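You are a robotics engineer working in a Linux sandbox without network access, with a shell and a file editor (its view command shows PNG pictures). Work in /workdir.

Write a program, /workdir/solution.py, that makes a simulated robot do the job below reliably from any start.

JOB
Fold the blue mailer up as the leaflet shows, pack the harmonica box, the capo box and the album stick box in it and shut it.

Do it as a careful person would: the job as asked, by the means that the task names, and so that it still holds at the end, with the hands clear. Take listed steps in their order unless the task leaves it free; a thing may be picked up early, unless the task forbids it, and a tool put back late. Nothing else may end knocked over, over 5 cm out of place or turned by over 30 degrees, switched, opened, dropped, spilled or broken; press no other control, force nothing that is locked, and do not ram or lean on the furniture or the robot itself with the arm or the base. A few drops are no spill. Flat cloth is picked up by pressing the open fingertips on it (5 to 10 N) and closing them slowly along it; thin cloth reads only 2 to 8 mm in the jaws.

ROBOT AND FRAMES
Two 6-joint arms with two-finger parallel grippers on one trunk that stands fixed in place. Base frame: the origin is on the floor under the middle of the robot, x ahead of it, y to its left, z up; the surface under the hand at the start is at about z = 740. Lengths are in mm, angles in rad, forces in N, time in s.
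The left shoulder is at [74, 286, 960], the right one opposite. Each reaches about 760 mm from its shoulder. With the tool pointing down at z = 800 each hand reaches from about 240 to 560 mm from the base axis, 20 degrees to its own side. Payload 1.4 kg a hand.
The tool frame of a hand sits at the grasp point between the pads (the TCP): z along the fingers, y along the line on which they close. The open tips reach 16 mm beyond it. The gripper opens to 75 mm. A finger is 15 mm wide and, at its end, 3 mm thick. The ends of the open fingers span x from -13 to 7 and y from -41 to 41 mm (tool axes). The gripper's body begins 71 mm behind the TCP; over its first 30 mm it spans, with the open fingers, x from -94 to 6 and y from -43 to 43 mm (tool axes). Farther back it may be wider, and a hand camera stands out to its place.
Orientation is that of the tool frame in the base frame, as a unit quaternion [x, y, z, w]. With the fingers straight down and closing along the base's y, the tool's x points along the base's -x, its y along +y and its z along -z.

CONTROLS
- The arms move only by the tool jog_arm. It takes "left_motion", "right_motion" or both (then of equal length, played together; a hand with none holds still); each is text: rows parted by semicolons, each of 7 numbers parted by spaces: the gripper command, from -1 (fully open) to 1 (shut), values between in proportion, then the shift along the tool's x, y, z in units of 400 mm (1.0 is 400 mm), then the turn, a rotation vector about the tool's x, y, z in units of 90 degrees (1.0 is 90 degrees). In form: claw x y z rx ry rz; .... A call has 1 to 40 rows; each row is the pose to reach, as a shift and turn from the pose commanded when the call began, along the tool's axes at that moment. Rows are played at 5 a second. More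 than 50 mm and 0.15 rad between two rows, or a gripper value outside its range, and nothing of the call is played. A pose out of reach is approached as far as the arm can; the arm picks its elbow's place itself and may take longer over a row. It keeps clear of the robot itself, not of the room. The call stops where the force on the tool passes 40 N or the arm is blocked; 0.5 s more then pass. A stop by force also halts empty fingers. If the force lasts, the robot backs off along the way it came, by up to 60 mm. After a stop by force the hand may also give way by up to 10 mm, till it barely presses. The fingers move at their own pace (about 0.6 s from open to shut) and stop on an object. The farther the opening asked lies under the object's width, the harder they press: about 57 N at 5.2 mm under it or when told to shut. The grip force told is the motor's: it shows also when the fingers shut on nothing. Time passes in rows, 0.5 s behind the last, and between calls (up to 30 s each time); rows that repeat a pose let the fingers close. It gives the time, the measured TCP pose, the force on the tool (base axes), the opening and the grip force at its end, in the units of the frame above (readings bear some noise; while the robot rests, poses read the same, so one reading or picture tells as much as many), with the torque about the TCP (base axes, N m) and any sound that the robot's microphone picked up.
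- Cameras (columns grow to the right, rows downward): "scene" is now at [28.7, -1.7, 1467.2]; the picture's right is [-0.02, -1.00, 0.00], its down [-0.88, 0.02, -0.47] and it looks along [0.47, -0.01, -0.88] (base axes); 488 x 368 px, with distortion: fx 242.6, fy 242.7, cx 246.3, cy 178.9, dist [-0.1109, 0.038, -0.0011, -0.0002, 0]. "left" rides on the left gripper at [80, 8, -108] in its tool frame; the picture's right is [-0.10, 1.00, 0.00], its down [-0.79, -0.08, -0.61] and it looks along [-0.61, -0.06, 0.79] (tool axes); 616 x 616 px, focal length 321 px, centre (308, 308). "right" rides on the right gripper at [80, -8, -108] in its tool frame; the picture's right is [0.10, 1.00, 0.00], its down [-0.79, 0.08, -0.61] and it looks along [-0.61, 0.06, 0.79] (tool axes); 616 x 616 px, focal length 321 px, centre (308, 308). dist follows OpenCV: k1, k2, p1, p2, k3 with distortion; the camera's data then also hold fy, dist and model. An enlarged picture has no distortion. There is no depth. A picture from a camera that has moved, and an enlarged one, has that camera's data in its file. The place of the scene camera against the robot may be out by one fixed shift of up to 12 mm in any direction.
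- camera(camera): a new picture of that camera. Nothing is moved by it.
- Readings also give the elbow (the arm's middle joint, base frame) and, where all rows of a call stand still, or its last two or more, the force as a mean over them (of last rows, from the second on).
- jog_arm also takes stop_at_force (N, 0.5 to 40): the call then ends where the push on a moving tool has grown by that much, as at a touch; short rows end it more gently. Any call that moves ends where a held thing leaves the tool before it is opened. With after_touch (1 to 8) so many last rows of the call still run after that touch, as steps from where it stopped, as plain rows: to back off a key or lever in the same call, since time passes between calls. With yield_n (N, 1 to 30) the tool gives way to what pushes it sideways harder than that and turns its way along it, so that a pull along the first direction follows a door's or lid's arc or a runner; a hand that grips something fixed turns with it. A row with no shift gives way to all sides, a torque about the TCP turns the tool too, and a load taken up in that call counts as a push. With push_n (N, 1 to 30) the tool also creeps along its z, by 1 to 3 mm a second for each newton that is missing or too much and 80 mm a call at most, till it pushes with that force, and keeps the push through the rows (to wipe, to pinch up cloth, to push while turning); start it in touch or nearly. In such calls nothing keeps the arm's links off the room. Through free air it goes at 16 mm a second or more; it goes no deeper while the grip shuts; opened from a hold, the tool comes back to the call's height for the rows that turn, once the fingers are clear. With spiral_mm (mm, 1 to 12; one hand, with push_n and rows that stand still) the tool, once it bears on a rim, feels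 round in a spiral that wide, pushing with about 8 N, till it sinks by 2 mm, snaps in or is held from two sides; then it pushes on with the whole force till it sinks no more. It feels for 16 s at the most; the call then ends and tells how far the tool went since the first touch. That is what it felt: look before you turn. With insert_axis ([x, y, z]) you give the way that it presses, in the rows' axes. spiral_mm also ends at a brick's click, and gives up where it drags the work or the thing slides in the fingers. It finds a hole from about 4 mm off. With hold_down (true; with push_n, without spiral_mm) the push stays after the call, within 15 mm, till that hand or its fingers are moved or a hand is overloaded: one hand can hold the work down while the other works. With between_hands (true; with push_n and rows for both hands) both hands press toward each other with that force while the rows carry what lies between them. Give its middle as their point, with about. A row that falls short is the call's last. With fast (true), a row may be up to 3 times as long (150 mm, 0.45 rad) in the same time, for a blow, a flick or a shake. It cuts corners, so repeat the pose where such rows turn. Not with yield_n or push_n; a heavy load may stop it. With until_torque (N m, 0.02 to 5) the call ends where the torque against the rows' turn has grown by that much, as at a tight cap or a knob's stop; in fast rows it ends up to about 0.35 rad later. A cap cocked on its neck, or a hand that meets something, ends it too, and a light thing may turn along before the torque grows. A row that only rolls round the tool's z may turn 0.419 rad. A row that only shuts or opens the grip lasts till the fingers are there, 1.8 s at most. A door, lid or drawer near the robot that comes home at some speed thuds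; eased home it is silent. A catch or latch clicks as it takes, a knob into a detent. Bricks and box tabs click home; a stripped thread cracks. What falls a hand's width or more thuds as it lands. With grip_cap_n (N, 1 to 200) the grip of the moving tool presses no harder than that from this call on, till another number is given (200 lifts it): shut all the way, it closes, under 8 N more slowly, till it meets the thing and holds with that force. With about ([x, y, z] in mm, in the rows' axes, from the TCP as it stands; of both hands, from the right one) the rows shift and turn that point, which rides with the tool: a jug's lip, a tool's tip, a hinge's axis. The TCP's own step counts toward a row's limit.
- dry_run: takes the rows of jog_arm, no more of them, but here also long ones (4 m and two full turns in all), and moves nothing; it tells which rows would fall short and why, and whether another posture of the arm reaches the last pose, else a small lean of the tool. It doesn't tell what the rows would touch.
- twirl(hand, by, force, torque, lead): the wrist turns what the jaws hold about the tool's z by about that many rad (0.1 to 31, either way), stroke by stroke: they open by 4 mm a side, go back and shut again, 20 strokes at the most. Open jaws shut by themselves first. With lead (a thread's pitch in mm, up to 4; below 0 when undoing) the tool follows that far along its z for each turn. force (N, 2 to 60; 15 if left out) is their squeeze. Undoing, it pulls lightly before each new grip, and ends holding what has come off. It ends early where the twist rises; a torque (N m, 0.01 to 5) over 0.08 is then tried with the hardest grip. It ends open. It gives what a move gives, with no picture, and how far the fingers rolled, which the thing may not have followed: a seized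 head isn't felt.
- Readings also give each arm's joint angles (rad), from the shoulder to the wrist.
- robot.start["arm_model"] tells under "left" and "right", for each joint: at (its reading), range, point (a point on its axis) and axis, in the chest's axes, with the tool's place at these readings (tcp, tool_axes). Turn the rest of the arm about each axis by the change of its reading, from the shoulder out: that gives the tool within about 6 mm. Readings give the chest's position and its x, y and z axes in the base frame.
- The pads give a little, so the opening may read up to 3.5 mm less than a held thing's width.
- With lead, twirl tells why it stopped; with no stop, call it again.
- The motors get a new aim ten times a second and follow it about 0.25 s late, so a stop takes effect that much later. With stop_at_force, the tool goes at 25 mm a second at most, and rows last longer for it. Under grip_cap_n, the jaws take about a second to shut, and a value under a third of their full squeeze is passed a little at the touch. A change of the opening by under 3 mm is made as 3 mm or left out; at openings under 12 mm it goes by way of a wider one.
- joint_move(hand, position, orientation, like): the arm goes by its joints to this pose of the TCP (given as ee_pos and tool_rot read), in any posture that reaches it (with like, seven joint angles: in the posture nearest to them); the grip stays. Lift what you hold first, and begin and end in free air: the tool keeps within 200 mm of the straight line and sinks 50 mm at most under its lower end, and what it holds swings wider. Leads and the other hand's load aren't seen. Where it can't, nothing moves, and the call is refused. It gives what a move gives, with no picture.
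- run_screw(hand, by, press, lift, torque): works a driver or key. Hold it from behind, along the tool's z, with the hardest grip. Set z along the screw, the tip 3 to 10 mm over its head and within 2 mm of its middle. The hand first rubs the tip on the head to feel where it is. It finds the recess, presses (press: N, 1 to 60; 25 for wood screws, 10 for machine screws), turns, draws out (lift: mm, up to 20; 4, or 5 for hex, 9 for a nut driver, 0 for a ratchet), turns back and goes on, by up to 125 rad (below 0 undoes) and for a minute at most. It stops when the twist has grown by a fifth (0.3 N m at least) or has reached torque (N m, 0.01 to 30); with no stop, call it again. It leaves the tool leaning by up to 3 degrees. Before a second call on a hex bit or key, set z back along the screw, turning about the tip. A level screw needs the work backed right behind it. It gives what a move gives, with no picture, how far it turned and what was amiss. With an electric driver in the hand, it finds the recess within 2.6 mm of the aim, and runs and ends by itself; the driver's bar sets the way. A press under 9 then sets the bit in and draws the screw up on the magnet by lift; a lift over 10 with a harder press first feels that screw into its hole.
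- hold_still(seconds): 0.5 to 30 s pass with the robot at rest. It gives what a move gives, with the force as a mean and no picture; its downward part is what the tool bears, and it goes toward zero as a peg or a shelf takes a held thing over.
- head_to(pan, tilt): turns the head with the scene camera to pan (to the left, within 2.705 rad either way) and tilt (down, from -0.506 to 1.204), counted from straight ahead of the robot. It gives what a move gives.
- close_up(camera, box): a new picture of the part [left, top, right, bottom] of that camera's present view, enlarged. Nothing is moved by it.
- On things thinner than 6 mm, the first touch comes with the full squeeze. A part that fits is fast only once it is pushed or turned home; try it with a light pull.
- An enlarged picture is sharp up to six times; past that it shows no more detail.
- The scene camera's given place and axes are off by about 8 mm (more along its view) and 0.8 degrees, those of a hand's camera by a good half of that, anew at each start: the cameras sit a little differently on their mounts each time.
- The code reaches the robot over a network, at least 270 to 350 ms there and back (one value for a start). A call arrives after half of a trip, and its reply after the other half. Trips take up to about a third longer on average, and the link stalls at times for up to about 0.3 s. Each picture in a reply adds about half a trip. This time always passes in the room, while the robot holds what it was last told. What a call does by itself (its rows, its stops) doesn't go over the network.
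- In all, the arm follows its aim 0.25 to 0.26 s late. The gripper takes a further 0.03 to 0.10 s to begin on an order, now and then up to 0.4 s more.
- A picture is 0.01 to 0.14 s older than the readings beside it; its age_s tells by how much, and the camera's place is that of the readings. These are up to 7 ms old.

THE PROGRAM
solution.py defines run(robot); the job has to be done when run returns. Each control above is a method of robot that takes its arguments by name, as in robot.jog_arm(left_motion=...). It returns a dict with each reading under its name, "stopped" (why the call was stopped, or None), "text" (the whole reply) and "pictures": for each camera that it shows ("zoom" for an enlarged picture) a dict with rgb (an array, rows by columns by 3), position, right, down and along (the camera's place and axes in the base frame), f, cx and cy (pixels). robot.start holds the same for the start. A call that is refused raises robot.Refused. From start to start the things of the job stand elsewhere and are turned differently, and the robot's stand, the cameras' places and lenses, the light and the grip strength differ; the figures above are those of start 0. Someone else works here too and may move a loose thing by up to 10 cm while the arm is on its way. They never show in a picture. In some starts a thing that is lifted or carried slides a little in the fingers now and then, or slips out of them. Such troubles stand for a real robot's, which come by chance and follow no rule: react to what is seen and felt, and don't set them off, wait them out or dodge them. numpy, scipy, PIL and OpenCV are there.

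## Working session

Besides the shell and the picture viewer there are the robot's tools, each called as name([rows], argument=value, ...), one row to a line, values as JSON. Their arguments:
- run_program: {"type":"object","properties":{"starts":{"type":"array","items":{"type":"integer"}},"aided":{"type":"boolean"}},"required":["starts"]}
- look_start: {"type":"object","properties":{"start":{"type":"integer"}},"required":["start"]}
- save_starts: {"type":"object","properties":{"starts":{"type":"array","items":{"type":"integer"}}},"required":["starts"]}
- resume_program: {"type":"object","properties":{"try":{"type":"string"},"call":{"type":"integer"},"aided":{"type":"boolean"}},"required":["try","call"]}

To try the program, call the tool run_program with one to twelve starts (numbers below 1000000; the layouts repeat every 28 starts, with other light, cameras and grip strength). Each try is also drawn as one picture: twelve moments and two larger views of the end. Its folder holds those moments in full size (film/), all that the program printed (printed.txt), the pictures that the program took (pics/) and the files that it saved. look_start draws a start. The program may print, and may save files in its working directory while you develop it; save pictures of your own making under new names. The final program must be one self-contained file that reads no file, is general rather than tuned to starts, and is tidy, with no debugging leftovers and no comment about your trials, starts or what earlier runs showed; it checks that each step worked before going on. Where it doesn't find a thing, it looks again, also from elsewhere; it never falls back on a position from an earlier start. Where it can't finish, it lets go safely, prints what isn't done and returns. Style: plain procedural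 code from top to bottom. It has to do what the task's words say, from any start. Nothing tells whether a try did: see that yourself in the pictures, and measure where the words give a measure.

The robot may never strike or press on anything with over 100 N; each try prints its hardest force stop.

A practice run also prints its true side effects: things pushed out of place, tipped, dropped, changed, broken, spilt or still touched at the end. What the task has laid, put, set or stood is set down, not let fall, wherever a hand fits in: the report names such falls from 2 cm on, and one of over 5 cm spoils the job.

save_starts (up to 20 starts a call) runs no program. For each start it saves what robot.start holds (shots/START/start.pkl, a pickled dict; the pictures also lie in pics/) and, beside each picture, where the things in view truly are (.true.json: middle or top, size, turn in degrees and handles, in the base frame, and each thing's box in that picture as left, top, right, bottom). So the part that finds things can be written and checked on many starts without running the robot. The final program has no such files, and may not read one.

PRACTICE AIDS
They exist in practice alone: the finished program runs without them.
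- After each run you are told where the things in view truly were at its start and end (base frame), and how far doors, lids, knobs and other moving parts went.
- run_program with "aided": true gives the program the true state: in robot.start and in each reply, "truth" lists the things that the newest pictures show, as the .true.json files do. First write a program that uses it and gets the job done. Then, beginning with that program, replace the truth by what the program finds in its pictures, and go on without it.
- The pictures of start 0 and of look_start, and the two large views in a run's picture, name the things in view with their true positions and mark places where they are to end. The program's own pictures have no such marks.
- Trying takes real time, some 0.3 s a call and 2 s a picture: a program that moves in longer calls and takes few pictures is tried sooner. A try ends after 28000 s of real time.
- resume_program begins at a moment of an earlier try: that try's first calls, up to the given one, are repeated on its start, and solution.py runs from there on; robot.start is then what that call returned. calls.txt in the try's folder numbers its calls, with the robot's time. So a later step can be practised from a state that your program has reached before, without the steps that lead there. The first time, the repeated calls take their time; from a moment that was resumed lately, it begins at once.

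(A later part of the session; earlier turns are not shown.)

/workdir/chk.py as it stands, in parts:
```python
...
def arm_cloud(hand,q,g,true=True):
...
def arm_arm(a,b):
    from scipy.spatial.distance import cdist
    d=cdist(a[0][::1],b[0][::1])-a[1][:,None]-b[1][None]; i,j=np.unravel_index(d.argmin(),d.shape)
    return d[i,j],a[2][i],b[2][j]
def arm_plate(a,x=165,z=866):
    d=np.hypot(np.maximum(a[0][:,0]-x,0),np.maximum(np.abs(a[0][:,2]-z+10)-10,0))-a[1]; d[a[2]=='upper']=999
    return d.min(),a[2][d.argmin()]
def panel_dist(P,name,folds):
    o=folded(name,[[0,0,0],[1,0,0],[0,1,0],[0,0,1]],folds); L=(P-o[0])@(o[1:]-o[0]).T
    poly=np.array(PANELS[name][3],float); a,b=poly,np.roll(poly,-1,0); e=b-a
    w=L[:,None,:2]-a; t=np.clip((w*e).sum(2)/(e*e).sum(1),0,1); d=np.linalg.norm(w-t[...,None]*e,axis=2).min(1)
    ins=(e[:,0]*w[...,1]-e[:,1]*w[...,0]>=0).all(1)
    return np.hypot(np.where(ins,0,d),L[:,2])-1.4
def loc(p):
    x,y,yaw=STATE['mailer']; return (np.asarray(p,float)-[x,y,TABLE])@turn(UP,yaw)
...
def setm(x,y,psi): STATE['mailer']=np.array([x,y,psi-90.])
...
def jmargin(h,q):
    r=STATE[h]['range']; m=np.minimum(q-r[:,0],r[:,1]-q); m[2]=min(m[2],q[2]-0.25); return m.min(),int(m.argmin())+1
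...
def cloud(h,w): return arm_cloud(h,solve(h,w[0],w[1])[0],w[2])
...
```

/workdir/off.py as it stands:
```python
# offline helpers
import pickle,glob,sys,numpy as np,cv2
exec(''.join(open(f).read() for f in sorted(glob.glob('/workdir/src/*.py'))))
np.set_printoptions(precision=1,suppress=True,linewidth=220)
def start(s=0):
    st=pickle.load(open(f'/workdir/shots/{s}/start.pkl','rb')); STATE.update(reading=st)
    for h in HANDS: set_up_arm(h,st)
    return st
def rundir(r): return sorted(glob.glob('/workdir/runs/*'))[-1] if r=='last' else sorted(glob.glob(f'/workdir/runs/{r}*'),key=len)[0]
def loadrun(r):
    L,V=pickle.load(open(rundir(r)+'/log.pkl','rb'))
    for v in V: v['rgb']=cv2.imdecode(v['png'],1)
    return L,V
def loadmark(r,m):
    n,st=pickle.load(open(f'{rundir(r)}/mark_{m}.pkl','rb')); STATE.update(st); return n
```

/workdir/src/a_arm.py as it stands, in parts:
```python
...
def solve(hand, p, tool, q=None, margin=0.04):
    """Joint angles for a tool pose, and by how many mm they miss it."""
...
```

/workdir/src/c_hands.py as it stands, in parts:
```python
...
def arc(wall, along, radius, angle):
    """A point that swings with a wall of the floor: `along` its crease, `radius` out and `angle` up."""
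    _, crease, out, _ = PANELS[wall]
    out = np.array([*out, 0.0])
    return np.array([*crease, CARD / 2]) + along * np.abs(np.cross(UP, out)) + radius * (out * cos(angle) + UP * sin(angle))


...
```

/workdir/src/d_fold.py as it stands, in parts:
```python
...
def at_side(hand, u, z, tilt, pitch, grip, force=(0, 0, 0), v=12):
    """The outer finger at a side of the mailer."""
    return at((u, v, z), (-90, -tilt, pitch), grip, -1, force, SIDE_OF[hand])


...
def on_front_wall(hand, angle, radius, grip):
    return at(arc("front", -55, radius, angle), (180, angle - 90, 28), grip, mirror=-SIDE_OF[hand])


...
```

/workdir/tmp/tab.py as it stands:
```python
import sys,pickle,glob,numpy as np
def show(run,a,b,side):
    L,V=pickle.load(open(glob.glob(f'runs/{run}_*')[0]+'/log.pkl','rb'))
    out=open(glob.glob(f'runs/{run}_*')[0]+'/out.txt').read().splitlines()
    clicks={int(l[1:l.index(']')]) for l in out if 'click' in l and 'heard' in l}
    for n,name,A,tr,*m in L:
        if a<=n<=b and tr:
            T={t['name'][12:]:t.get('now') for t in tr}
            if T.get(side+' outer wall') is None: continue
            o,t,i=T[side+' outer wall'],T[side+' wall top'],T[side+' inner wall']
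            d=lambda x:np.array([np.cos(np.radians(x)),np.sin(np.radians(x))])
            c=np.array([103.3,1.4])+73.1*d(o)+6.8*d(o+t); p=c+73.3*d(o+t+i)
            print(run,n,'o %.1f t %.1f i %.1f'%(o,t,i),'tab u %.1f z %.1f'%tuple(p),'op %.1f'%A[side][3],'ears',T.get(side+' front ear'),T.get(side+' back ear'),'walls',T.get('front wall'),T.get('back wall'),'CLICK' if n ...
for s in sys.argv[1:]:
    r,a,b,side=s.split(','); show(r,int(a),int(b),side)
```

```bash
cd /workdir && R=$(ls -d runs/* | tail -1); N=$(basename $R | cut -c1-3); grep -v "STOP" $R/out.txt | cut -c1-170 | tail -40; python3 tmp/tab.py $N,433,480,right | head -40
```

```text
[386] == carry left [420. 200. -90.] t=842
[389]   end carry   bw=69 fw=90 lbe=82 lfe=89 liw=21 llw=25 rbe=85 rfe=86
[391] look q=0.0 (423,199,-0) err [ 1.1  0.7 -0.5] front=91-1 back=69-1 lid=-0-1 lfe=89+2 lbe=82+2 li=21-5 lw=25-2 rfe=86-4 rbe=85-1 ri=17-6
[391] == right_back_wall t=850
[401]   end right_back_wall   bw=87 fw=91 lbe=82 lfe=89 liw=21 llw=25 rbe=85 rfe=86 | off [ 2 -2  0] tilt 0
[401] == raise_side right t=878
[412]   end raise_side   bw=86 fw=91 lbe=82 lfe=89 liw=21 llw=25 rbe=85 rfe=87 | off [ 2 -2  0] tilt 0
[413] look q=0.1 (422,198,-0) err [ 2.   1.1 -0.5] front=91-1 back=86+1 lid=1-2 lfe=89+2 lbe=82-0 li=21-4 lw=25-2 rfe=87-4 rbe=85-2 ro=48-3 ri=23+6
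[413] == roll_side right t=910
[426]   >> stopped in row 2 (right hand): the held thing left the tool; the commanded pose is now the measured one
[434]   >> stopped in row 8 (right hand): the held thing left the tool; the commanded pose is now the measured one
[436]   >> heard: click, click
[443]   end roll_side True  bw=88 fw=91 lbe=82 lfe=89 liw=21 llw=25 rfe=90 riw=90 | off [ 0 -2  1] tilt 0
[443] MARK rside
[447] == take_hold right t=991
[448] look q=0.0 (421,199,0) err [ 1.9  0.8 -0.3] front=91-1 back=88+0 lid=1-1 lfe=89+2 lbe=82+2 li=21-1 lw=25-1
[458]   end take_hold   bw=88 fw=90 lbe=82 lfe=89 rbe=90 rfe=90 riw=90 row=90 rwt=89 | off [3 0 0] tilt 2
[459] look q=0.1 (424,199,1) err [2.9 2.4 0.3] front=90-4 back=88-1 lid=1+3 lfe=89+4 lbe=82+2 li=21+4 lw=25-0
[459] == carry right [430.  95. -90.] t=1011
[463]   end carry   bw=88 fw=90 lbe=82 lfe=89 rbe=90 rfe=90 riw=90 row=90 rwt=89 | off [ 2 -3 -1] tilt 2
[465] look q=0.1 (430,94,0) err [2.5 1.2 0.6] front=90-3 back=88-1 lid=1+3 lfe=89+3 lbe=82+2 li=21+2 lw=25+0
[465] == raise_side left t=1022
[475]   end raise_side   bw=88 fw=88 lbe=84 lfe=89 rbe=90 rfe=90 riw=90 row=90 rwt=89 | off [ 2  0 -2] tilt 0
[476] look q=1.5 (432,92,-1) err [ 3.2 -0.3  0.1] front=88-2 back=88-11 lid=-1+14 lfe=89+1 lbe=84-1 lo=48-4 li=22+6 lw=156-105
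[476] == roll_side left t=1052
[489]   >> stopped in row 3 (left hand): the held thing left the tool; the commanded pose is now the measured one
[496]   >> stopped in row 12 (left hand): the force on the tool passed its limit at 45 N (the readings are from after the stop); the commanded pose is now the measured on
[498]   >> heard: click, click
[504]   end roll_side True  bw=89 fw=88 lfe=90 liw=89 rbe=90 rfe=90 riw=90 row=90 rwt=89 | off [ 1  0 -1] tilt 1
[504] MARK lside
[509] look q=1.4 (434,92,-4) err [ 2.2  0.2 -2. ] lid=-1+16 lw=96-54
[509] MARK box
061 433 o 90.4 t 68.8 i 107.9 tab u 92.7 z 3.7 op 12.2 ears 91.5 90.7 walls 90.5 84.7 
061 434 o 89.8 t 77.3 i 102.0 tab u 95.8 z 2.7 op 10.7 ears 89.6 89.5 walls 90.6 84.7 
061 435 o 89.8 t 76.8 i 102.5 tab u 95.8 z 2.8 op 10.7 ears 89.6 89.5 walls 90.6 84.7 
061 436 o 90.0 t 81.3 i 98.1 tab u 95.8 z 2.2 op 11.0 ears 89.6 89.6 walls 90.6 87.8 CLICK
061 437 o 89.6 t 89.2 i 91.2 tab u 97.0 z 1.3 op 10.7 ears 89.5 89.5 walls 90.5 87.9 
061 438 o 89.6 t 89.1 i 90.3 tab u 95.7 z 1.4 op 14.5 ears 89.5 89.5 walls 90.5 87.9 
061 439 o 89.6 t 89.1 i 90.3 tab u 95.7 z 1.4 op 17.7 ears 89.5 89.5 walls 90.6 87.9 
061 440 o 89.6 t 89.1 i 90.3 tab u 95.7 z 1.4 op 44.7 ears 89.5 89.5 walls 90.6 87.9 
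061 441 o 89.6 t 89.1 i 90.3 tab u 95.7 z 1.4 op 44.7 ears 89.5 89.5 walls 90.6 None 
061 442 o 89.6 t 89.1 i 90.3 tab u 95.7 z 1.4 op 59.7 ears 89.5 89.5 walls 90.6 87.9 
061 449 o 89.6 t 89.1 i 90.3 tab u 95.7 z 1.4 op 40.0 ears 89.5 89.5 walls 90.7 88.0 
061 450 o 89.6 t 89.1 i 90.3 tab u 95.7 z 1.4 op 40.0 ears 89.5 89.5 walls 90.7 88.0 
061 451 o 89.6 t 89.1 i 90.3 tab u 95.7 z 1.4 op 40.0 ears 89.5 89.5 walls 90.7 88.0 
061 452 o 89.6 t 89.1 i 90.3 tab u 95.7 z 1.4 op 40.0 ears 89.5 89.5 walls 90.7 88.0 
061 453 o 89.6 t 89.1 i 90.3 tab u 95.7 z 1.4 op 40.0 ears 89.5 89.5 walls 90.7 88.0 
061 454 o 89.6 t 89.1 i 90.3 tab u 95.7 z 1.4 op 40.0 ears 89.5 89.5 walls 90.7 88.0 
061 455 o 89.6 t 89.1 i 90.3 tab u 95.7 z 1.4 op 8.1 ears 89.5 89.5 walls 90.7 88.1 
061 456 o 89.6 t 89.1 i 90.3 tab u 95.7 z 1.4 op 2.0 ears 89.5 89.5 walls 90.4 88.2 
061 457 o 89.6 t 89.1 i 90.3 tab u 95.7 z 1.4 op 2.3 ears 89.5 89.5 walls 90.4 88.2 
061 458 o 89.6 t 89.1 i 90.3 tab u 95.7 z 1.4 op 2.3 ears 89.5 89.5 walls 90.3 88.2 
061 459 o 89.6 t 89.1 i 90.3 tab u 95.7 z 1.4 op 2.3 ears 89.5 89.5 walls 90.3 88.2 
061 460 o 89.6 t 89.1 i 90.3 tab u 95.7 z 1.4 op 2.3 ears 89.5 89.5 walls 90.2 88.2 
061 461 o 89.6 t 89.1 i 90.3 tab u 95.7 z 1.4 op 2.3 ears 89.5 89.5 walls 90.1 88.2 
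061 462 o 89.6 t 89.1 i 90.3 tab u 95.7 z 1.4 op 2.3 ears 89.5 89.5 walls 90.1 88.2 
061 463 o 89.6 t 89.1 i 90.3 tab u 95.7 z 1.4 op 2.3 ears 89.5 89.5 walls 90.1 88.2 
061 464 o 89.6 t 89.1 i 90.3 tab u 95.7 z 1.4 op 2.3 ears 89.5 89.5 walls 90.1 88.2 
061 465 o 89.6 t 89.1 i 90.3 tab u 95.7 z 1.4 op 2.3 ears 89.5 89.5 walls 90.1 88.2 
061 466 o 89.6 t 89.1 i 90.3 tab u 95.7 z 1.4 op 2.3 ears 89.5 89.5 walls 90.0 88.2 
061 467 o 89.6 t 89.1 i 90.3 tab u 95.7 z 1.4 op 2.3 ears 89.5 89.5 walls 90.0 88.2 
061 468 o 89.6 t 89.1 i 90.3 tab u 95.7 z 1.4 op 2.3 ears 89.5 89.5 walls 90.0 88.2 
061 469 o 89.6 t 89.1 i 90.3 tab u 95.7 z 1.4 op 2.3 ears 89.5 89.5 walls 90.0 88.2 
061 470 o 89.6 t 89.1 i 90.3 tab u 95.7 z 1.4 op 2.3 ears 89.5 89.5 walls 90.0 88.2 
061 471 o 89.6 t 89.1 i 90.3 tab u 95.7 z 1.4 op 2.3 ears 89.5 89.5 walls 90.0 88.2 
061 472 o 89.6 t 89.0 i 90.4 tab u 95.7 z 1.4 op 2.3 ears 89.5 89.5 walls 87.9 None 
061 473 o 89.6 t 89.0 i 90.4 tab u 95.7 z 1.4 op 2.3 ears 89.5 89.5 walls 87.9 None 
061 474 o 89.6 t 89.0 i 90.4 tab u 95.7 z 1.4 op 2.3 ears 89.5 89.5 walls 87.9 87.5 
061 475 o 89.6 t 89.0 i 90.4 tab u 95.7 z 1.4 op 2.3 ears 89.5 89.5 walls 87.9 87.6 
061 476 o 89.6 t 89.0 i 90.4 tab u 95.7 z 1.4 op 2.3 ears 89.5 89.5 walls 87.9 87.6 
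061 477 o 89.6 t 89.0 i 90.4 tab u 95.7 z 1.4 op 2.3 ears 89.5 89.5 walls 87.9 87.6 
061 478 o 89.6 t 89.0 i 90.4 tab u 95.7 z 1.4 op 2.3 ears 89.5 89.5 walls 87.9 None 
```

```bash
cd /workdir; python3 tmp/tab.py 061,490,500,left; python3 tl.py 061 466 476 lr 053 cal | cut -c1-200;  python3 tl.py 061 491 499 lr 053 cal | cut -c1-200; cat chk.py
```

```text
061 490 o 90.4 t 52.9 i 122.4 tab u 91.8 z 5.5 op 14.2 ears 90.1 90.1 walls 88.0 None 
061 491 o 90.4 t 52.9 i 122.4 tab u 91.8 z 5.5 op 14.2 ears 90.1 90.1 walls 88.0 None 
061 492 o 90.3 t 69.1 i 106.8 tab u 91.7 z 3.8 op 13.9 ears 90.0 90.0 walls 87.9 None 
061 493 o 90.3 t 69.2 i 106.7 tab u 91.7 z 3.7 op 14.2 ears 90.0 90.0 walls 87.8 None 
061 494 o 90.3 t 69.3 i 106.6 tab u 91.7 z 3.7 op 14.2 ears 90.0 90.0 walls 87.7 None 
061 495 o 90.4 t 69.2 i 106.9 tab u 91.9 z 3.7 op 12.5 ears 90.3 90.2 walls 87.7 None 
061 496 o 89.8 t 72.0 i 107.2 tab u 95.8 z 3.3 op 11.6 ears 89.6 89.6 walls 87.6 None 
061 497 o 89.8 t 71.9 i 107.3 tab u 95.8 z 3.3 op 11.6 ears 89.6 89.6 walls 87.6 None 
061 498 o 89.6 t 90.5 i 89.8 tab u 96.9 z 1.2 op 11.6 ears 89.5 89.5 walls 87.5 None CLICK
061 499 o 89.6 t 90.5 i 89.5 tab u 96.5 z 1.2 op 14.5 ears 89.5 89.5 walls 87.5 None 
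061 500 o 89.6 t 90.4 i 89.1 tab u 95.9 z 1.2 op 18.3 ears 89.5 89.5 walls 87.6 None 
466 off [ 1 -2 -1] t2 | l (-279 -13 66.1) (-254 -12 97.1) op40 lack(4 4 5) F(2 -3 1) | r (55 -61 43.3) op2 lack(-3 0 2) F(4 -1 13) 
467 off [ 1 -2 -1] t2 | l (-265 -11 14.4) (-241 -10 45.8) op40 lack(1 2 2) F(-0 -0 1) | r (55 -61 43.3) op2 lack(-3 0 2) F(4 -2 13) 
468 off [ 1 -2 -1] t2 | l (-264 -10 15.3) (-240 -9 46.9) op40 lack(-0 1 1) F(1 -2 0) | r (55 -61 43.3) op2 lack(-3 0 2) F(3 -2 13) 
469 off [ 1 -2 -1] t2 | l (-267 -5 1.8) (-242 -5 33.0) op40 lack(2 -3 1) F(0 -3 6) | r (55 -61 43.3) op2 lack(-3 0 2) F(3 -1 13) 
470 off [ 1 -2 -1] t2 | l (-266 -5 7.6) (-241 -5 39.1) op40 lack(2 -3 2) F(-1 1 -1) | r (55 -61 43.3) op2 lack(-3 0 2) F(4 -2 13) 
471 off [ 1 -2 -1] t2 | l (-235 -9 5.0) (-211 -9 36.6) op40 lack(-1 1 2) F(-2 2 -1) | r (55 -61 43.9) op2 lack(-2 -0 1) F(3 -2 13) 
472 off [ 2  0 -2] | l (-67 -15 128.8) (-42 -15 160.1) op40 lack(3 -6 -2) F(-2 0 2) | r (55 -60 44.0) op2 lack(-2 -1 1) F(3 -2 13) front=88 lt=7 li=34 lw=155 lid=-3
473 off [ 2  0 -2] | l (-67 -15 129.3) (-42 -15 160.6) op40 lack(3 -6 -2) F(-2 0 2) | r (56 -61 43.9) op2 lack(-3 -1 2) F(3 -2 13) 
474 off [ 2  0 -2] | l (-253 6 92.7) (-221 7 137.7) op55 lack(1 -1 -2) F(2 -1 0) | r (55 -61 43.5) op2 lack(-2 -1 2) F(4 -1 14) lo=48 lt=1 li=22
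475 off [ 2  0 -2] | r (55 -61 43.5) op2 lack(-2 -1 2) F(3 -1 13) lbe=84 lid=-1
491 off [ 1 -1 -1] | l (-106 12 25.2) (-91 12 25.5) op14 lack(-0 -1 -3) F(-1 -3 6) | r (55 -62 43.5) op2 lack(-2 -2 2) F(-1 1 8) 
492 off [ 1 -1 -1] | l (-105 12 23.6) (-91 12 23.7) op14 lack(-2 -1 -8) F(-2 -7 14) | r (55 -61 43.7) op2 lack(-1 -2 2) F(-2 1 7) lt=69 li=107
493 off [ 1 -1 -1] | l (-107 13 22.4) (-92 13 22.4) op14 lack(-1 -1 -6) F(-2 -12 26) | r (54 -61 43.7) op2 lack(-1 -2 2) F(-1 1 8) 
494 off [ 1 -1 -1] | l (-107 10 17.8) (-93 11 17.8) op14 lack(-0 1 -2) F(-3 -14 34) | r (54 -61 43.7) op2 lack(-1 -2 2) F(-1 1 8) 
495 off [ 1 -1 -1] | l (-106 13 22.5) (-93 13 22.5) op12 lack(-1 -2 -6) F(-5 -13 28) | r (54 -61 43.7) op2 lack(-1 -2 2) F(1 0 10) 
496 off [ 1  0 -1] | l (-105 13 24.3) (-94 13 24.3) op12 lack(-1 -3 -8) F(-4 -14 35) | r (54 -61 44.0) op2 lack(-1 -3 1) F(-1 1 8) lt=72
497 off [ 1  0 -1] | l (-104 13 24.0) (-92 13 23.9) op12 lack(-0 0 0) F(0 -1 3) | r (55 -62 43.2) op2 lack(-2 -2 2) F(-0 1 10) 
498 off [ 1  0 -1] | l (-106 11 15.9) (-95 11 15.8) op12 lack(0 -1 0) F(-0 -13 35) | r (55 -62 43.3) op2 lack(-2 -2 2) F(-1 1 9) lt=90 li=90
499 off [ 2  0 -1] | l (-107 11 15.6) (-93 12 15.6) op14 lack(-1 -1 1) F(1 -13 34) | r (53 -61 43.4) op2 lack(-1 -3 2) F(-1 1 9) 
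# offline geometry checker
from off import *
from scipy.spatial import cKDTree
def _poly_pts(poly,st):
    poly=np.array(poly,np.float32); lo,hi=poly.min(0),poly.max(0); out=[]
    for a,b in zip(poly,np.roll(poly,-1,0)):
        n=max(1,int(np.linalg.norm(b-a)/st)); out+=[a+(b-a)*i/n for i in range(n)]
    for x in np.arange(lo[0]+st/2,hi[0],st):
        for y in np.arange(lo[1]+st/2,hi[1],st):
            if cv2.pointPolygonTest(poly,(float(x),float(y)),True)>st/3: out.append((x,y))
    return np.array(out)
def _box(lo,hi,st=9):
    g=[np.linspace(a,b,max(2,int((b-a)/st)+2)) for a,b in zip(lo,hi)]
    P=np.array(np.meshgrid(*g)).reshape(3,-1).T
    return P[((P==lo)|(P==hi)).any(1)]
FP=_poly_pts([(7,16),(-5,16),(-50,-37),(-75,-52),(-75,-62),(7,-62)],5)
FT=np.interp(-FP[:,1],[-16,14,62],[2.2,8,26])
BODY=_box((-98,-50,-95),(7,50,-62))
CAM=np.vstack([_box((-20,-7,-135),(85,7,-122)),_box((74,-15,-142),(108,15,-108))])
def gripper(hand,g):
    f=[np.column_stack([FP[:,0],s*(g/2+t*FT),FP[:,1]]) for s in (1,-1) for t in (0,1)]
    cam=CAM+[0,8 if hand=='left' else -8,0]*(CAM[:,:1]>70)
    P=np.vstack(f+[BODY,cam]); n=len(FP)
    tag=np.array(['fing']*4*n+['body']*len(BODY)+['cam']*len(CAM),dtype='U6'); tag[:4*n][np.tile(FP[:,1]>-2,4)]='tip'
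    return P,tag
def arm_cloud(hand,q,g,true=True):
    p,R,J,A=(true_chain if true else chain)(hand,q)
    P,tag=gripper(hand,g); P=p+P@R.T; r=np.zeros(len(P))
    S=[]
    def cap(a,b,rad,name):
        for s in np.linspace(0,1,max(2,int(np.linalg.norm(b-a)/12))): S.append((*(a+(b-a)*s),rad,name))
    w=p+R@[-44.1,0,-166.3]
    cap(p+R@[-44.1,0,-110],w,31,'mot')
    o=-SIDE_OF[hand]*A[4]; cap(w,w+o*68,30,'j5')
    for a in range(0,360,45): S.append((*(w+o*90+22*turn(A[4],a)@A[3]),8,'j5'))
    cap(w,J[3],26,'j5')
    cap(J[3]-A[3]*14,J[3]+A[3]*14,33,'j4')
    # forearm: 245 along, 60 across
    e=J[3]-J[2]; a=np.arctan2(60,245); ax=spin(A[3]*a)@unit(e); ax2=spin(-A[3]*a)@unit(e)
    up=J[3]-245*(ax if ax[2]<ax2[2] else ax2)
    cap(up,J[3],30,'fore'); cap(J[2],up,45,'elb'); cap(J[1],J[2],33,'upper')
    P=np.vstack([P,[s[:3] for s in S]]); r=np.r_[r,[s[3] for s in S]]; tag=np.r_[tag,[s[4] for s in S]]
    return P,r,tag
def arm_arm(a,b):
    from scipy.spatial.distance import cdist
    d=cdist(a[0][::1],b[0][::1])-a[1][:,None]-b[1][None]; i,j=np.unravel_index(d.argmin(),d.shape)
    return d[i,j],a[2][i],b[2][j]
def arm_plate(a,x=165,z=866):
    d=np.hypot(np.maximum(a[0][:,0]-x,0),np.maximum(np.abs(a[0][:,2]-z+10)-10,0))-a[1]; d[a[2]=='upper']=999
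    return d.min(),a[2][d.argmin()]
def panel_dist(P,name,folds):
    o=folded(name,[[0,0,0],[1,0,0],[0,1,0],[0,0,1]],folds); L=(P-o[0])@(o[1:]-o[0]).T
    poly=np.array(PANELS[name][3],float); a,b=poly,np.roll(poly,-1,0); e=b-a
    w=L[:,None,:2]-a; t=np.clip((w*e).sum(2)/(e*e).sum(1),0,1); d=np.linalg.norm(w-t[...,None]*e,axis=2).min(1)
    ins=(e[:,0]*w[...,1]-e[:,1]*w[...,0]>=0).all(1)
    return np.hypot(np.where(ins,0,d),L[:,2])-1.4
def loc(p):
    x,y,yaw=STATE['mailer']; return (np.asarray(p,float)-[x,y,TABLE])@turn(UP,yaw)
def arm_card(c,folds,touch=()):
    P=loc(c[0]); best=(999,'','')
    for n in PANELS:
        d=panel_dist(P,n,folds)-c[1]
        flat=abs(folded(n,np.c_[np.array(PANELS[n][3]),np.zeros(len(PANELS[n][3]))],folds)[:,2]).max()<2
        if n in touch or flat: d[(c[2]=='tip')|(c[2]=='fing')]=999
        if d.min()<best[0]: best=(d.min(),str(c[2][d.argmin()]),n)
    d=P[:,2]-c[1]; d[c[2]=='tip']=999; d[(c[2]=='fing')]+=3
    if d.min()<best[0]: best=(d.min(),str(c[2][d.argmin()]),'table')
    return best
def setm(x,y,psi): STATE['mailer']=np.array([x,y,psi-90.])
def T(u,v,z,zd,yd,g=0,f=0,F=(0,0,0)):
    R=axes(heading(zd),heading(yd)); return (place([u,v,z])-R@(TIP+[0,f*(g/2+1),0]),R,g,heading(F))
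def jmargin(h,q):
    r=STATE[h]['range']; m=np.minimum(q-r[:,0],r[:,1]-q); m[2]=min(m[2],q[2]-0.25); return m.min(),int(m.argmin())+1
def check(h,way,other=None,q=None):
    # way: list of (waypoint, folds, touch)
    out=dict(miss=0,jm=(9,0),card=(999,),plate=(999,),arm=(999,))
    for k,(w,folds,touch) in enumerate(way):
        q,m=solve(h,w[0],w[1],q); c=arm_cloud(h,q,w[2])
        out['miss']=max(out['miss'],m); out['jm']=min(out['jm'],jmargin(h,q)+(k,))
        out['card']=min(out['card'],arm_card(c,folds,touch)+(k,)); out['plate']=min(out['plate'],arm_plate(c)+(k,))
        if other is not None: out['arm']=min(out['arm'],arm_arm(c,other)+(k,))
    return out
def fmt(o):
    f=lambda t:' '.join('%.2g'%x if isinstance(x,float) and abs(x)<3 else '%.0f'%x if isinstance(x,float) else str(x) for x in t)
    return f"miss {o['miss']:.0f} | jm {f(o['jm'])} | card {f(o['card'])} | plate {f(o['plate'])}"+(f" | arm {f(o['arm'])}" if o['arm'][0]<999 else '')
def tool(az,tilt,roll):
    z=np.array([cos(az)*sin(tilt),sin(az)*sin(tilt),-cos(tilt)]); y=np.array([-sin(az),cos(az),0])
    return z,turn(z,roll)@y
def W(p,o,g=0,f=0): return T(*p,*tool(*o),g,f)
def score(o): return min(o['card'][0],o['plate'][0]-10,o['arm'][0]-10,o['jm'][0]*150-o['miss']*3)
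def cloud(h,w): return arm_cloud(h,solve(h,w[0],w[1])[0],w[2])
NAMES={'front wall':'front','back wall':'back','lid':'lid','tuck flap':'flap','lid flap':'flap'}
for _s in ('left','right'):
    NAMES.update({f'{_s} front ear':f'{_s} front ear',f'{_s} back ear':f'{_s} back ear',f'{_s} outer wall':f'{_s} outer',f'{_s} wall top':f'{_s} top',f'{_s} inner wall':f'{_s} inner',f'{_s} lid wing':f'{_s} wing'})
def replay(run,mark_run,mark,calls,hands=HANDS,near=6,folds={}):
    L,V=loadrun(run); loadmark(mark_run,mark); t0,m0=STATE["true0"]; folds=dict(folds)
    for n,name,a,tr,m,*_ in L:
        T={t['name']:t for t in tr or []}
        for k,t in T.items():
            if 'now' in t and k[12:] in NAMES: folds[NAMES[k[12:]]]=t['now']
        if 'blue mailer' in T:
            b=T['blue mailer']; mm=np.array([*b['centre'][:2],b['yaw']]); d=turn(UP,m0[2]-t0[2])[:2,:2]@(mm[:2]-t0[:2]); STATE['mailer']=np.r_[m0[:2]+d,m0[2]+mm[2]-t0[2]]
        if n in calls:
            print(n,{k:v for k,v in folds.items() if abs(v)>2})
            C={h:arm_cloud(h,a[h][0],a[h][3]) for h in HANDS}
            for h in hands:
                c=C[h]; P=loc(c[0]); p,R=true_chain(h,a[h][0])[:2]
                print('  ',h,'tips',[loc(p+R@(TIP+[0,f*(a[h][3]/2+1),0])) for f in (1,-1)],'z',(R[:,2]@turn(UP,STATE['mailer'][2])).round(2)*100,'lag',((a[h][1]-a[h][0])*1000).round())
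                for nme in PANELS:
                    d=panel_dist(P,nme,folds)-c[1]
                    if d.min()<near: i=d.argmin(); print('      ',nme,'%.1f'%d[i],c[2][i],P[i],'tool',(c[0][i]-p)@R)
            print('   arms',arm_arm(C['left'],C['right']))
```

```bash
cd /workdir && cat > tmp/ws.py <<'E'
import sys; sys.path.insert(0,'/workdir')
from chk import *
start(0); loadmark('053','cal'); setm(432,93,0)
F={'front':88,'back':88,'left wing':27,'left front ear':88,'left back ear':85,'right outer':90,'right top':90,'right inner':90,'right front ear':90,'right back ear':90}
hold=cloud('right',on_front_wall('right',88,42,2))
def test(r,vv,pp,tilt,grip,top,hand='left'):
    best={}
    for ang in (14,28,42,56,70,84,96,top):
        u,_,z=arc('right outer',0,r,ang)
        w=at_side(hand,u,z,tilt if np.isscalar(tilt) else np.interp(ang,[50,100],tilt),np.interp(ang,[10,70],[8,pp]),np.interp(ang,[20,60],[40,grip]),v=np.interp(ang,[10,70],[-8,vv]))
        q,m=solve(hand,*w[:2]); c=arm_cloud(hand,q,w[2]); P=loc(c[0])
        f=dict(F,**{'left outer':min(ang-8,90),'left inner':22+max(ang-98,0)})
        for n in ('left wing','lid','flap','left inner','left outer','front'):
            d=panel_dist(P,n,f)-c[1]
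            if n=='left inner': d[(c[2]=='tip')|(c[2]=='fing')]=999
            best[n]=min(best.get(n,(999,)),(round(d.min()),str(c[2][d.argmin()]),ang))
        best['arm']=min(best.get('arm',(999,)),(round(arm_arm(c,hold)[0]),ang)); best['pl']=min(best.get('pl',(999,)),(round(arm_plate(c)[0]),ang)); best['jm']=min(best.get('jm',9),round(jmargin(hand,q)[0],2)); best['miss']=max(best.get('miss',0),round(m))
    print(r,vv,pp,tilt,grip,top,best)
test(131,-20,35,52,40,108)
for vv,pp in ((-35,35),(-35,45),(-20,50),(-30,55),(-42,45)):
    for g in (40,10): test(131,vv,pp,52,g,108)
E
python3 tmp/ws.py | sed "s/'//g; s/np.float64//g"
```

```text
131 -20 35 52 40 108 {left wing: (34, fing, 108), lid: (72, fing, 108), flap: (60, body, 108), left inner: (50, body, 108), left outer: (55, tip, 56), front: (59, tip, 108), arm: (38, 108), pl: (79, 70), jm: (0.56), miss: 0}
131 -35 35 52 40 108 {left wing: (47, body, 108), lid: (85, fing, 108), flap: (73, body, 108), left inner: (53, body, 42), left outer: (55, tip, 56), front: (52, tip, 108), arm: (38, 108), pl: (66, 70), jm: (0.53), miss: 0}
131 -35 35 52 10 108 {left wing: (46, body, 108), lid: (85, fing, 108), flap: (75, body, 108), left inner: (53, body, 42), left outer: (55, tip, 56), front: (52, tip, 108), arm: (62, 108), pl: (60, 70), jm: (0.51), miss: 0}
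131 -35 45 52 40 108 {left wing: (58, tip, 42), lid: (93, tip, 96), flap: (94, body, 108), left inner: (50, body, 42), left outer: (54, tip, 56), front: (52, tip, 108), arm: (37, 108), pl: (49, 70), jm: (0.36), miss: 0}
131 -35 45 52 10 108 {left wing: (61, tip, 56), lid: (93, tip, 96), flap: (96, body, 108), left inner: (50, body, 42), left outer: (54, tip, 56), front: (52, tip, 108), arm: (61, 108), pl: (45, 70), jm: (0.34), miss: 0}
131 -20 50 52 40 108 {left wing: (47, tip, 56), lid: (78, tip, 96), flap: (82, tip, 96), left inner: (44, body, 108), left outer: (54, tip, 56), front: (55, fing, 108), arm: (37, 108), pl: (58, 70), jm: (0.35), miss: 0}
131 -20 50 52 10 108 {left wing: (50, tip, 70), lid: (78, tip, 96), flap: (89, fing, 108), left inner: (44, body, 108), left outer: (54, body, 108), front: (55, body, 108), arm: (61, 108), pl: (57, 70), jm: (0.33), miss: 0}
131 -30 55 52 40 108 {left wing: (55, tip, 56), lid: (89, tip, 96), flap: (93, tip, 84), left inner: (47, body, 42), left outer: (54, tip, 56), front: (52, fing, 108), arm: (37, 108), pl: (46, 70), jm: (0.24), miss: 0}
131 -30 55 52 10 108 {left wing: (58, tip, 56), lid: (89, tip, 96), flap: (100, tip, 96), left inner: (47, body, 42), left outer: (54, tip, 56), front: (52, fing, 108), arm: (61, 108), pl: (46, 70), jm: (0.22), miss: 0}
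131 -42 45 52 40 108 {left wing: (61, tip, 42), lid: (100, tip, 96), flap: (101, body, 108), left inner: (51, body, 42), left outer: (54, tip, 56), front: (49, tip, 108), arm: (37, 108), pl: (42, 70), jm: (0.33), miss: 0}
131 -42 45 52 10 108 {left wing: (66, tip, 56), lid: (100, tip, 96), flap: (102, body, 108), left inner: (51, body, 42), left outer: (54, tip, 56), front: (49, tip, 108), arm: (61, 108), pl: (38, 70), jm: (0.32), miss: 0}
```

```bash
cd /workdir && cat old/e_wing050.py old/e_close051.py; cut -c1-210 runs/050_start0/out.txt | grep -v STOP | head -60
```

```text
def hold_front(h,u,want=91,N=10):
    m=1 if h=='left' else -1
    G=lambda a,r,g,N=0: at(arc('front',u,r,a),(180,a-90,28),g,force=(0,0,-N),mirror=m)
    a=STATE['folds']['front']
    go_to(**{h:G(a,130,36)})
    move(**{h:G(a,100,36)}); settle(h,within=2); move(**{h:G(a,42,36)},step=20); settle(h,within=1.5)
    move(**{h:G(a,42,8)}); move(**{h:G(a,42,0)},rest=5,grip_cap_n=200); rp(h,'gripped')
    return lambda N=N:G(want,42,0,N)
def wing(top,m=1):
    h='right' if m>0 else 'left'; name=h+' wing'
    def E(a,r=52,F=0):
        lean=(-90,-np.interp(a,[0,90,155],[55,55,45]),np.interp(a,[0,90,155],[18,32,50]))
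        p=folded(name,[m*(92+r),198,-4],{**STATE['folds'],name:a})*[m,1,1]
        return at(p,lean,force=F*np.array([-sin(a),-cos(a),0]),mirror=m)
    go_to(**{h:raised(E(10,110),30)})
    move(**{h:[E(-15,95),E(-22,54)]}); settle(h,within=2); rp(h,'behind wing')
    STATE['verbose']=('l','rlw','llw','bw')
    follow(4,**{h:[E(a,52,np.clip(a/10,0,2.4)) for a in (5,20,36,52,68,84,100,115,130,143,top,top)]}); STATE['verbose']=0
    call('hold_still',seconds=6)
    move(**{h:[E(120,52,1),E(95),E(70),E(55,60),at((190,0,170),(-90,-50,20),mirror=m)]}); rp(h,'out')
PIT=68
def flap(top,m=1):
    h='right' if m>0 else 'left'
    def G(a,g,u=52,r=32,L=0):
        F={**STATE['folds'],'flap':a,'lid':L}
        return at(folded('flap',[u,245.5+r,0],F),(0,F['back']-90+L+a,PIT),g,mirror=m)
    L=STATE['folds'].get('lid',0)
    go_to(**{h:G(0,40,125,45,L)}); settle(h,within=2); move(**{h:G(0,40,L=L)},step=20); settle(h,within=2)
    move(**{h:G(0,8,L=L)}); move(**{h:G(0,0,L=L)},rest=5); rp(h,'flap gripped')
    for a in (30,60,90,top):
        move(**{h:[G(b,0,L=-b*0.06) for b in (a-20,a-10,a)]}); rp(h,a)
    call('hold_still',seconds=5)
    back=0.66*top-9
    move(**{h:[G(b,0) for b in np.linspace(top,back,5)]}); move(**{h:G(back,25)},rest=3); move(**{h:G(back,25,135,55)}); rp(h,'out')
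def experiment():
    upd(); STATE['folds'].update({'left wing':96}); STATE['seen']['left wing']=96
    H=hold_front('left',-55,88)
    way=along_slide(np.array([440,70,-90.]),lambda:H(0),1.0)
    move(left=way,step=15); settle('left',within=2); STATE['mailer']=np.array([440,70,-90.]); rp('left','carried'); upd()
    move(left=H())
    wing(154); upd(); mark('wings')
    flap(110); upd()
    move(left=H(0)); move(left=(None,None,30.),rest=3); move(left=at((-120,-70,130),(180,0,28),30)); park('left','right'); upd()
    snap(0,0,110,200); say(ang())
    mark('flap')
def close(m=-1):
    h='right' if m>0 else 'left'
    F0=dict(STATE['folds'])
    def fork(L,a,tau,r=42,N=0,lift=0):
        F={**F0,'lid':L,'flap':a}
        p=folded('flap',[0,245.5+r,-2.5],F); c=folded('lid',[0,245.5,-2.5],F); d=folded('lid',[0,200,-2.5],F)-c
        y=np.array([cos(tau),sin(tau)]); g,s=np.linalg.solve(np.column_stack([y,-d[1:]]),(c-p)[1:])
        g=np.clip(g if s>0.1 else 52,40,56)
        return at(p+lift*UP,(0,tau,25),g-2,1,N*np.array([0,sin(L)*0.8,-cos(L*0.8)]),m)
    L0,a0=F0['lid'],F0['flap']
    go_to(**{h:fork(L0,a0,5,lift=40)}); move(**{h:fork(L0,a0,5,lift=10)}); settle(h,within=1.5)
    STATE['verbose']=('l','tf','rlw','llw')
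    follow(5,**{h:[fork(L,a,tau,N=F) for L,a,tau,F in ((L0+2,a0+4,5,0.5),(8,80,5,1.5),(16,88,5,2.5),(24,96,5,3),(32,102,5,3.5),(40,107,8,3.5),(46,110,12,3.5),(52,110,16,3.5),(58,110,20,3.5),(63,108,22,3.5),(67,106,24,3.5))]})
    STATE['verbose']=0
    snap(0,0,90,150); mark('entered')
    def P(L,g,F,tau,r=74):
        return at(folded('lid',[0,131.8+r,-2.5],{**F0,'lid':L}),(0,tau,25),g,-1,F*np.array([0,-cos(L),-sin(L)]),m)
    move(**{h:P(68,58,3,15)},step=5); rp(h); move(**{h:P(69,72,3,5)},step=5); rp(h)
    STATE['verbose']=('l','tf','rlw','llw')
    follow(6,**{h:[P(L,72,3,0) for L in (74,80,85,90,92,93)]}); STATE['verbose']=0
    call('hold_still',seconds=8); rp(h)
    move(**{h:[P(90,72,0,0),P(80,72,0,0)]},step=3); rp(h); rise(h); rp(h)
def experiment():
    upd(); STATE['folds'].update({'flap':67,'lid':2,'back':89})
    close()
    park('left'); snap(0,0,60,170); say(ang())
    call('hold_still',seconds=20); snap(0,0,60,170); say(ang())
    mark('shut')
[401] gripped l tip [-54.4 -60.2  43.5] err [ 0.6 -0.4  0.1] F [0 0 0] op 2  | bw=89 fw=89 lbe=90 lfe=90 liw=90 llw=96 low=90 lwt=90 rfe=90 riw=88
[402] carried l tip [-55.8 -62.3  43.2] err [-0.8 -1.8 -0.2] F [0 2 0] op 2  | bw=89 fw=89 lbe=90 lfe=90 liw=90 llw=96 low=90 lwt=90 rfe=90 riw=88 | off [-3  0  1] tilt 1
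[408] behind wing r tip [141.8  83.  136.5] err [ 1.2 -3.  -3.2] F [ 0 -1  1] op 0  | bw=89 fw=89 lbe=90 lfe=90 liw=90 llw=96 low=90 lwt=90 rbe=90 rwt=92 | off [-1  1  0] tilt 2
[409]     r tip [146  61 144] lack [-2  1 -4] ff [-0.  -0.5  0. ] op 0 bw=90 llw=96 rlw=2 | off [-1  1  0] tilt 2
[410]     r tip [144  44 141] lack [-2  5  0] ff [-1.5 -1.4 -0.7] op 0 llw=96 rlw=11 | off [-1  1  0] tilt 3
[411]     r tip [137  32 140] lack [-1  3  2] ff [-3.2 -0.4 -1.3] op 0 llw=96 rlw=23 | off [-1  1  0] tilt 3
[412]     r tip [128  27 143] lack [-1 -3 -1] ff [-4.1  0.6 -1.4] op 0 llw=96 rlw=29 | off [-1  1  0] tilt 4
[413]     r tip [117  18 143] lack [-1 -2 -1] ff [-4.4  0.8 -1.4] op 0 llw=96 rlw=50 | off [-1  1  0] tilt 4
[414]     r tip [101  12 143] lack [ 0 -1 -1] ff [-4.8  1.4 -1.5] op 0 llw=96 rlw=79 | off [-1  1  0] tilt 4
[415]     r tip [ 82   6 144] lack [ 5  4 -2] ff [-4.6  1.8 -1.4] op 0 l=0 rlw=105 | off [-2  2  1] tilt 2
[416]     r tip [ 72  11 143] lack [ 2  2 -1] ff [-3.8  2.8 -1.6] op 0 l=-1 rlw=115 | off [-2  2  1] tilt 2
[417]     r tip [ 63  21 137] lack [-1 -2  4] ff [-3.5  3.9 -1.9] op 0 l=-2 rlw=126 | off [-2  3  1] tilt 1
[418]     r tip [ 55  31 140] lack [-2 -3  1] ff [-2.3  3.2 -0.9] op 0 l=-3 rlw=135 | off [-3  3  2] tilt 0
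[419]     r tip [ 49  38 140] lack [-2 -2  1] ff [-1.6  2.6 -0.5] op 0 l=-4 rlw=144 | off [-3  3  2] tilt 0
[420]     r tip [ 48  38 140] lack [-1 -2  1] ff [-1.6  2.2 -0.3] op 0 l=-4 rlw=145 | off [-3  4  2] tilt 0
[422] out r tip [191.8   4.5 180.2] err [ 1.8  4.5 10.2] F [0 0 0] op 0  | bw=89 fw=88 lbe=90 lfe=90 liw=90 llw=96 low=90 lwt=90 rlw=86 rwt=91 | off [-3  3  2] tilt 1
[422] MARK wings
[429] flap gripped r tip [ 53.3  66.3 217.2] err [ 1.3 -0.5 -2.5] F [-1  2  0] op 2  | bw=89 fw=89 l=-4 lbe=90 lfe=90 liw=90 llw=96 low=90 lwt=90 rlw=86 | off [0 0 0] tilt 1
[430] 30 r tip [ 51.8  38.1 211.8] err [ -0.2 -13.4  -4.4] F [-1  1  1] op 2  | bw=89 fw=88 l=5 lbe=90 lfe=90 liw=90 llw=96 low=90 lwt=90 rlw=86 tf=17
[431]   >> the left forearm leant on something, up to 6 N
[431] 60 r tip [ 55.   46.  205.1] err [ 3.   2.6 -0.6] F [-2  1  3] op 2  | bw=87 fw=88 l=-4 lbe=90 lfe=90 liw=90 llw=96 low=90 lwt=90 rlw=86 tf=58 | off [ 2  4 -2] tilt 2
[432]   >> the left forearm leant on something, up to 8 N
[432] 90 r tip [ 53.5  41.  188.4] err [ 1.5 -0.5 -2.3] F [-1 -1  2] op 2  | fw=86 lbe=90 lfe=90 liw=90 llw=96 low=90 lwt=90 rlw=86 rwt=91 tf=84 | off [1 5 0] tilt 0
[433] 110 r tip [ 47.6  38.2 179.6] err [-4.2 -6.4 -0.4] F [ 0 -5  3] op 2 MISS 1 | fw=86 l=8 lbe=90 lfe=90 liw=90 llw=96 low=90 lwt=90 rlw=86 rwt=91 tf=95 | off [-5  9  2] tilt 0
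[435]   >> the left forearm leant on something, up to 18 N
[436]   >> the left forearm leant on something, up to 17 N
[437]   >> the left forearm leant on something, up to 5 N
[437] out r tip [135.8  12.7 220.6] err [ 0.8 -1.1  7.3] F [-1  1 -1] op 25 MISS 8 | bw=91 fw=88 l=5 lbe=90 lfe=90 liw=90 llw=96 low=90 lwt=89 rlw=86 tf=67 | off [-4  4  1] tilt 0
[442] lbe=90 lfe=90 liw=90 llw=96 low=90 lwt=89
[442] MARK flap
```

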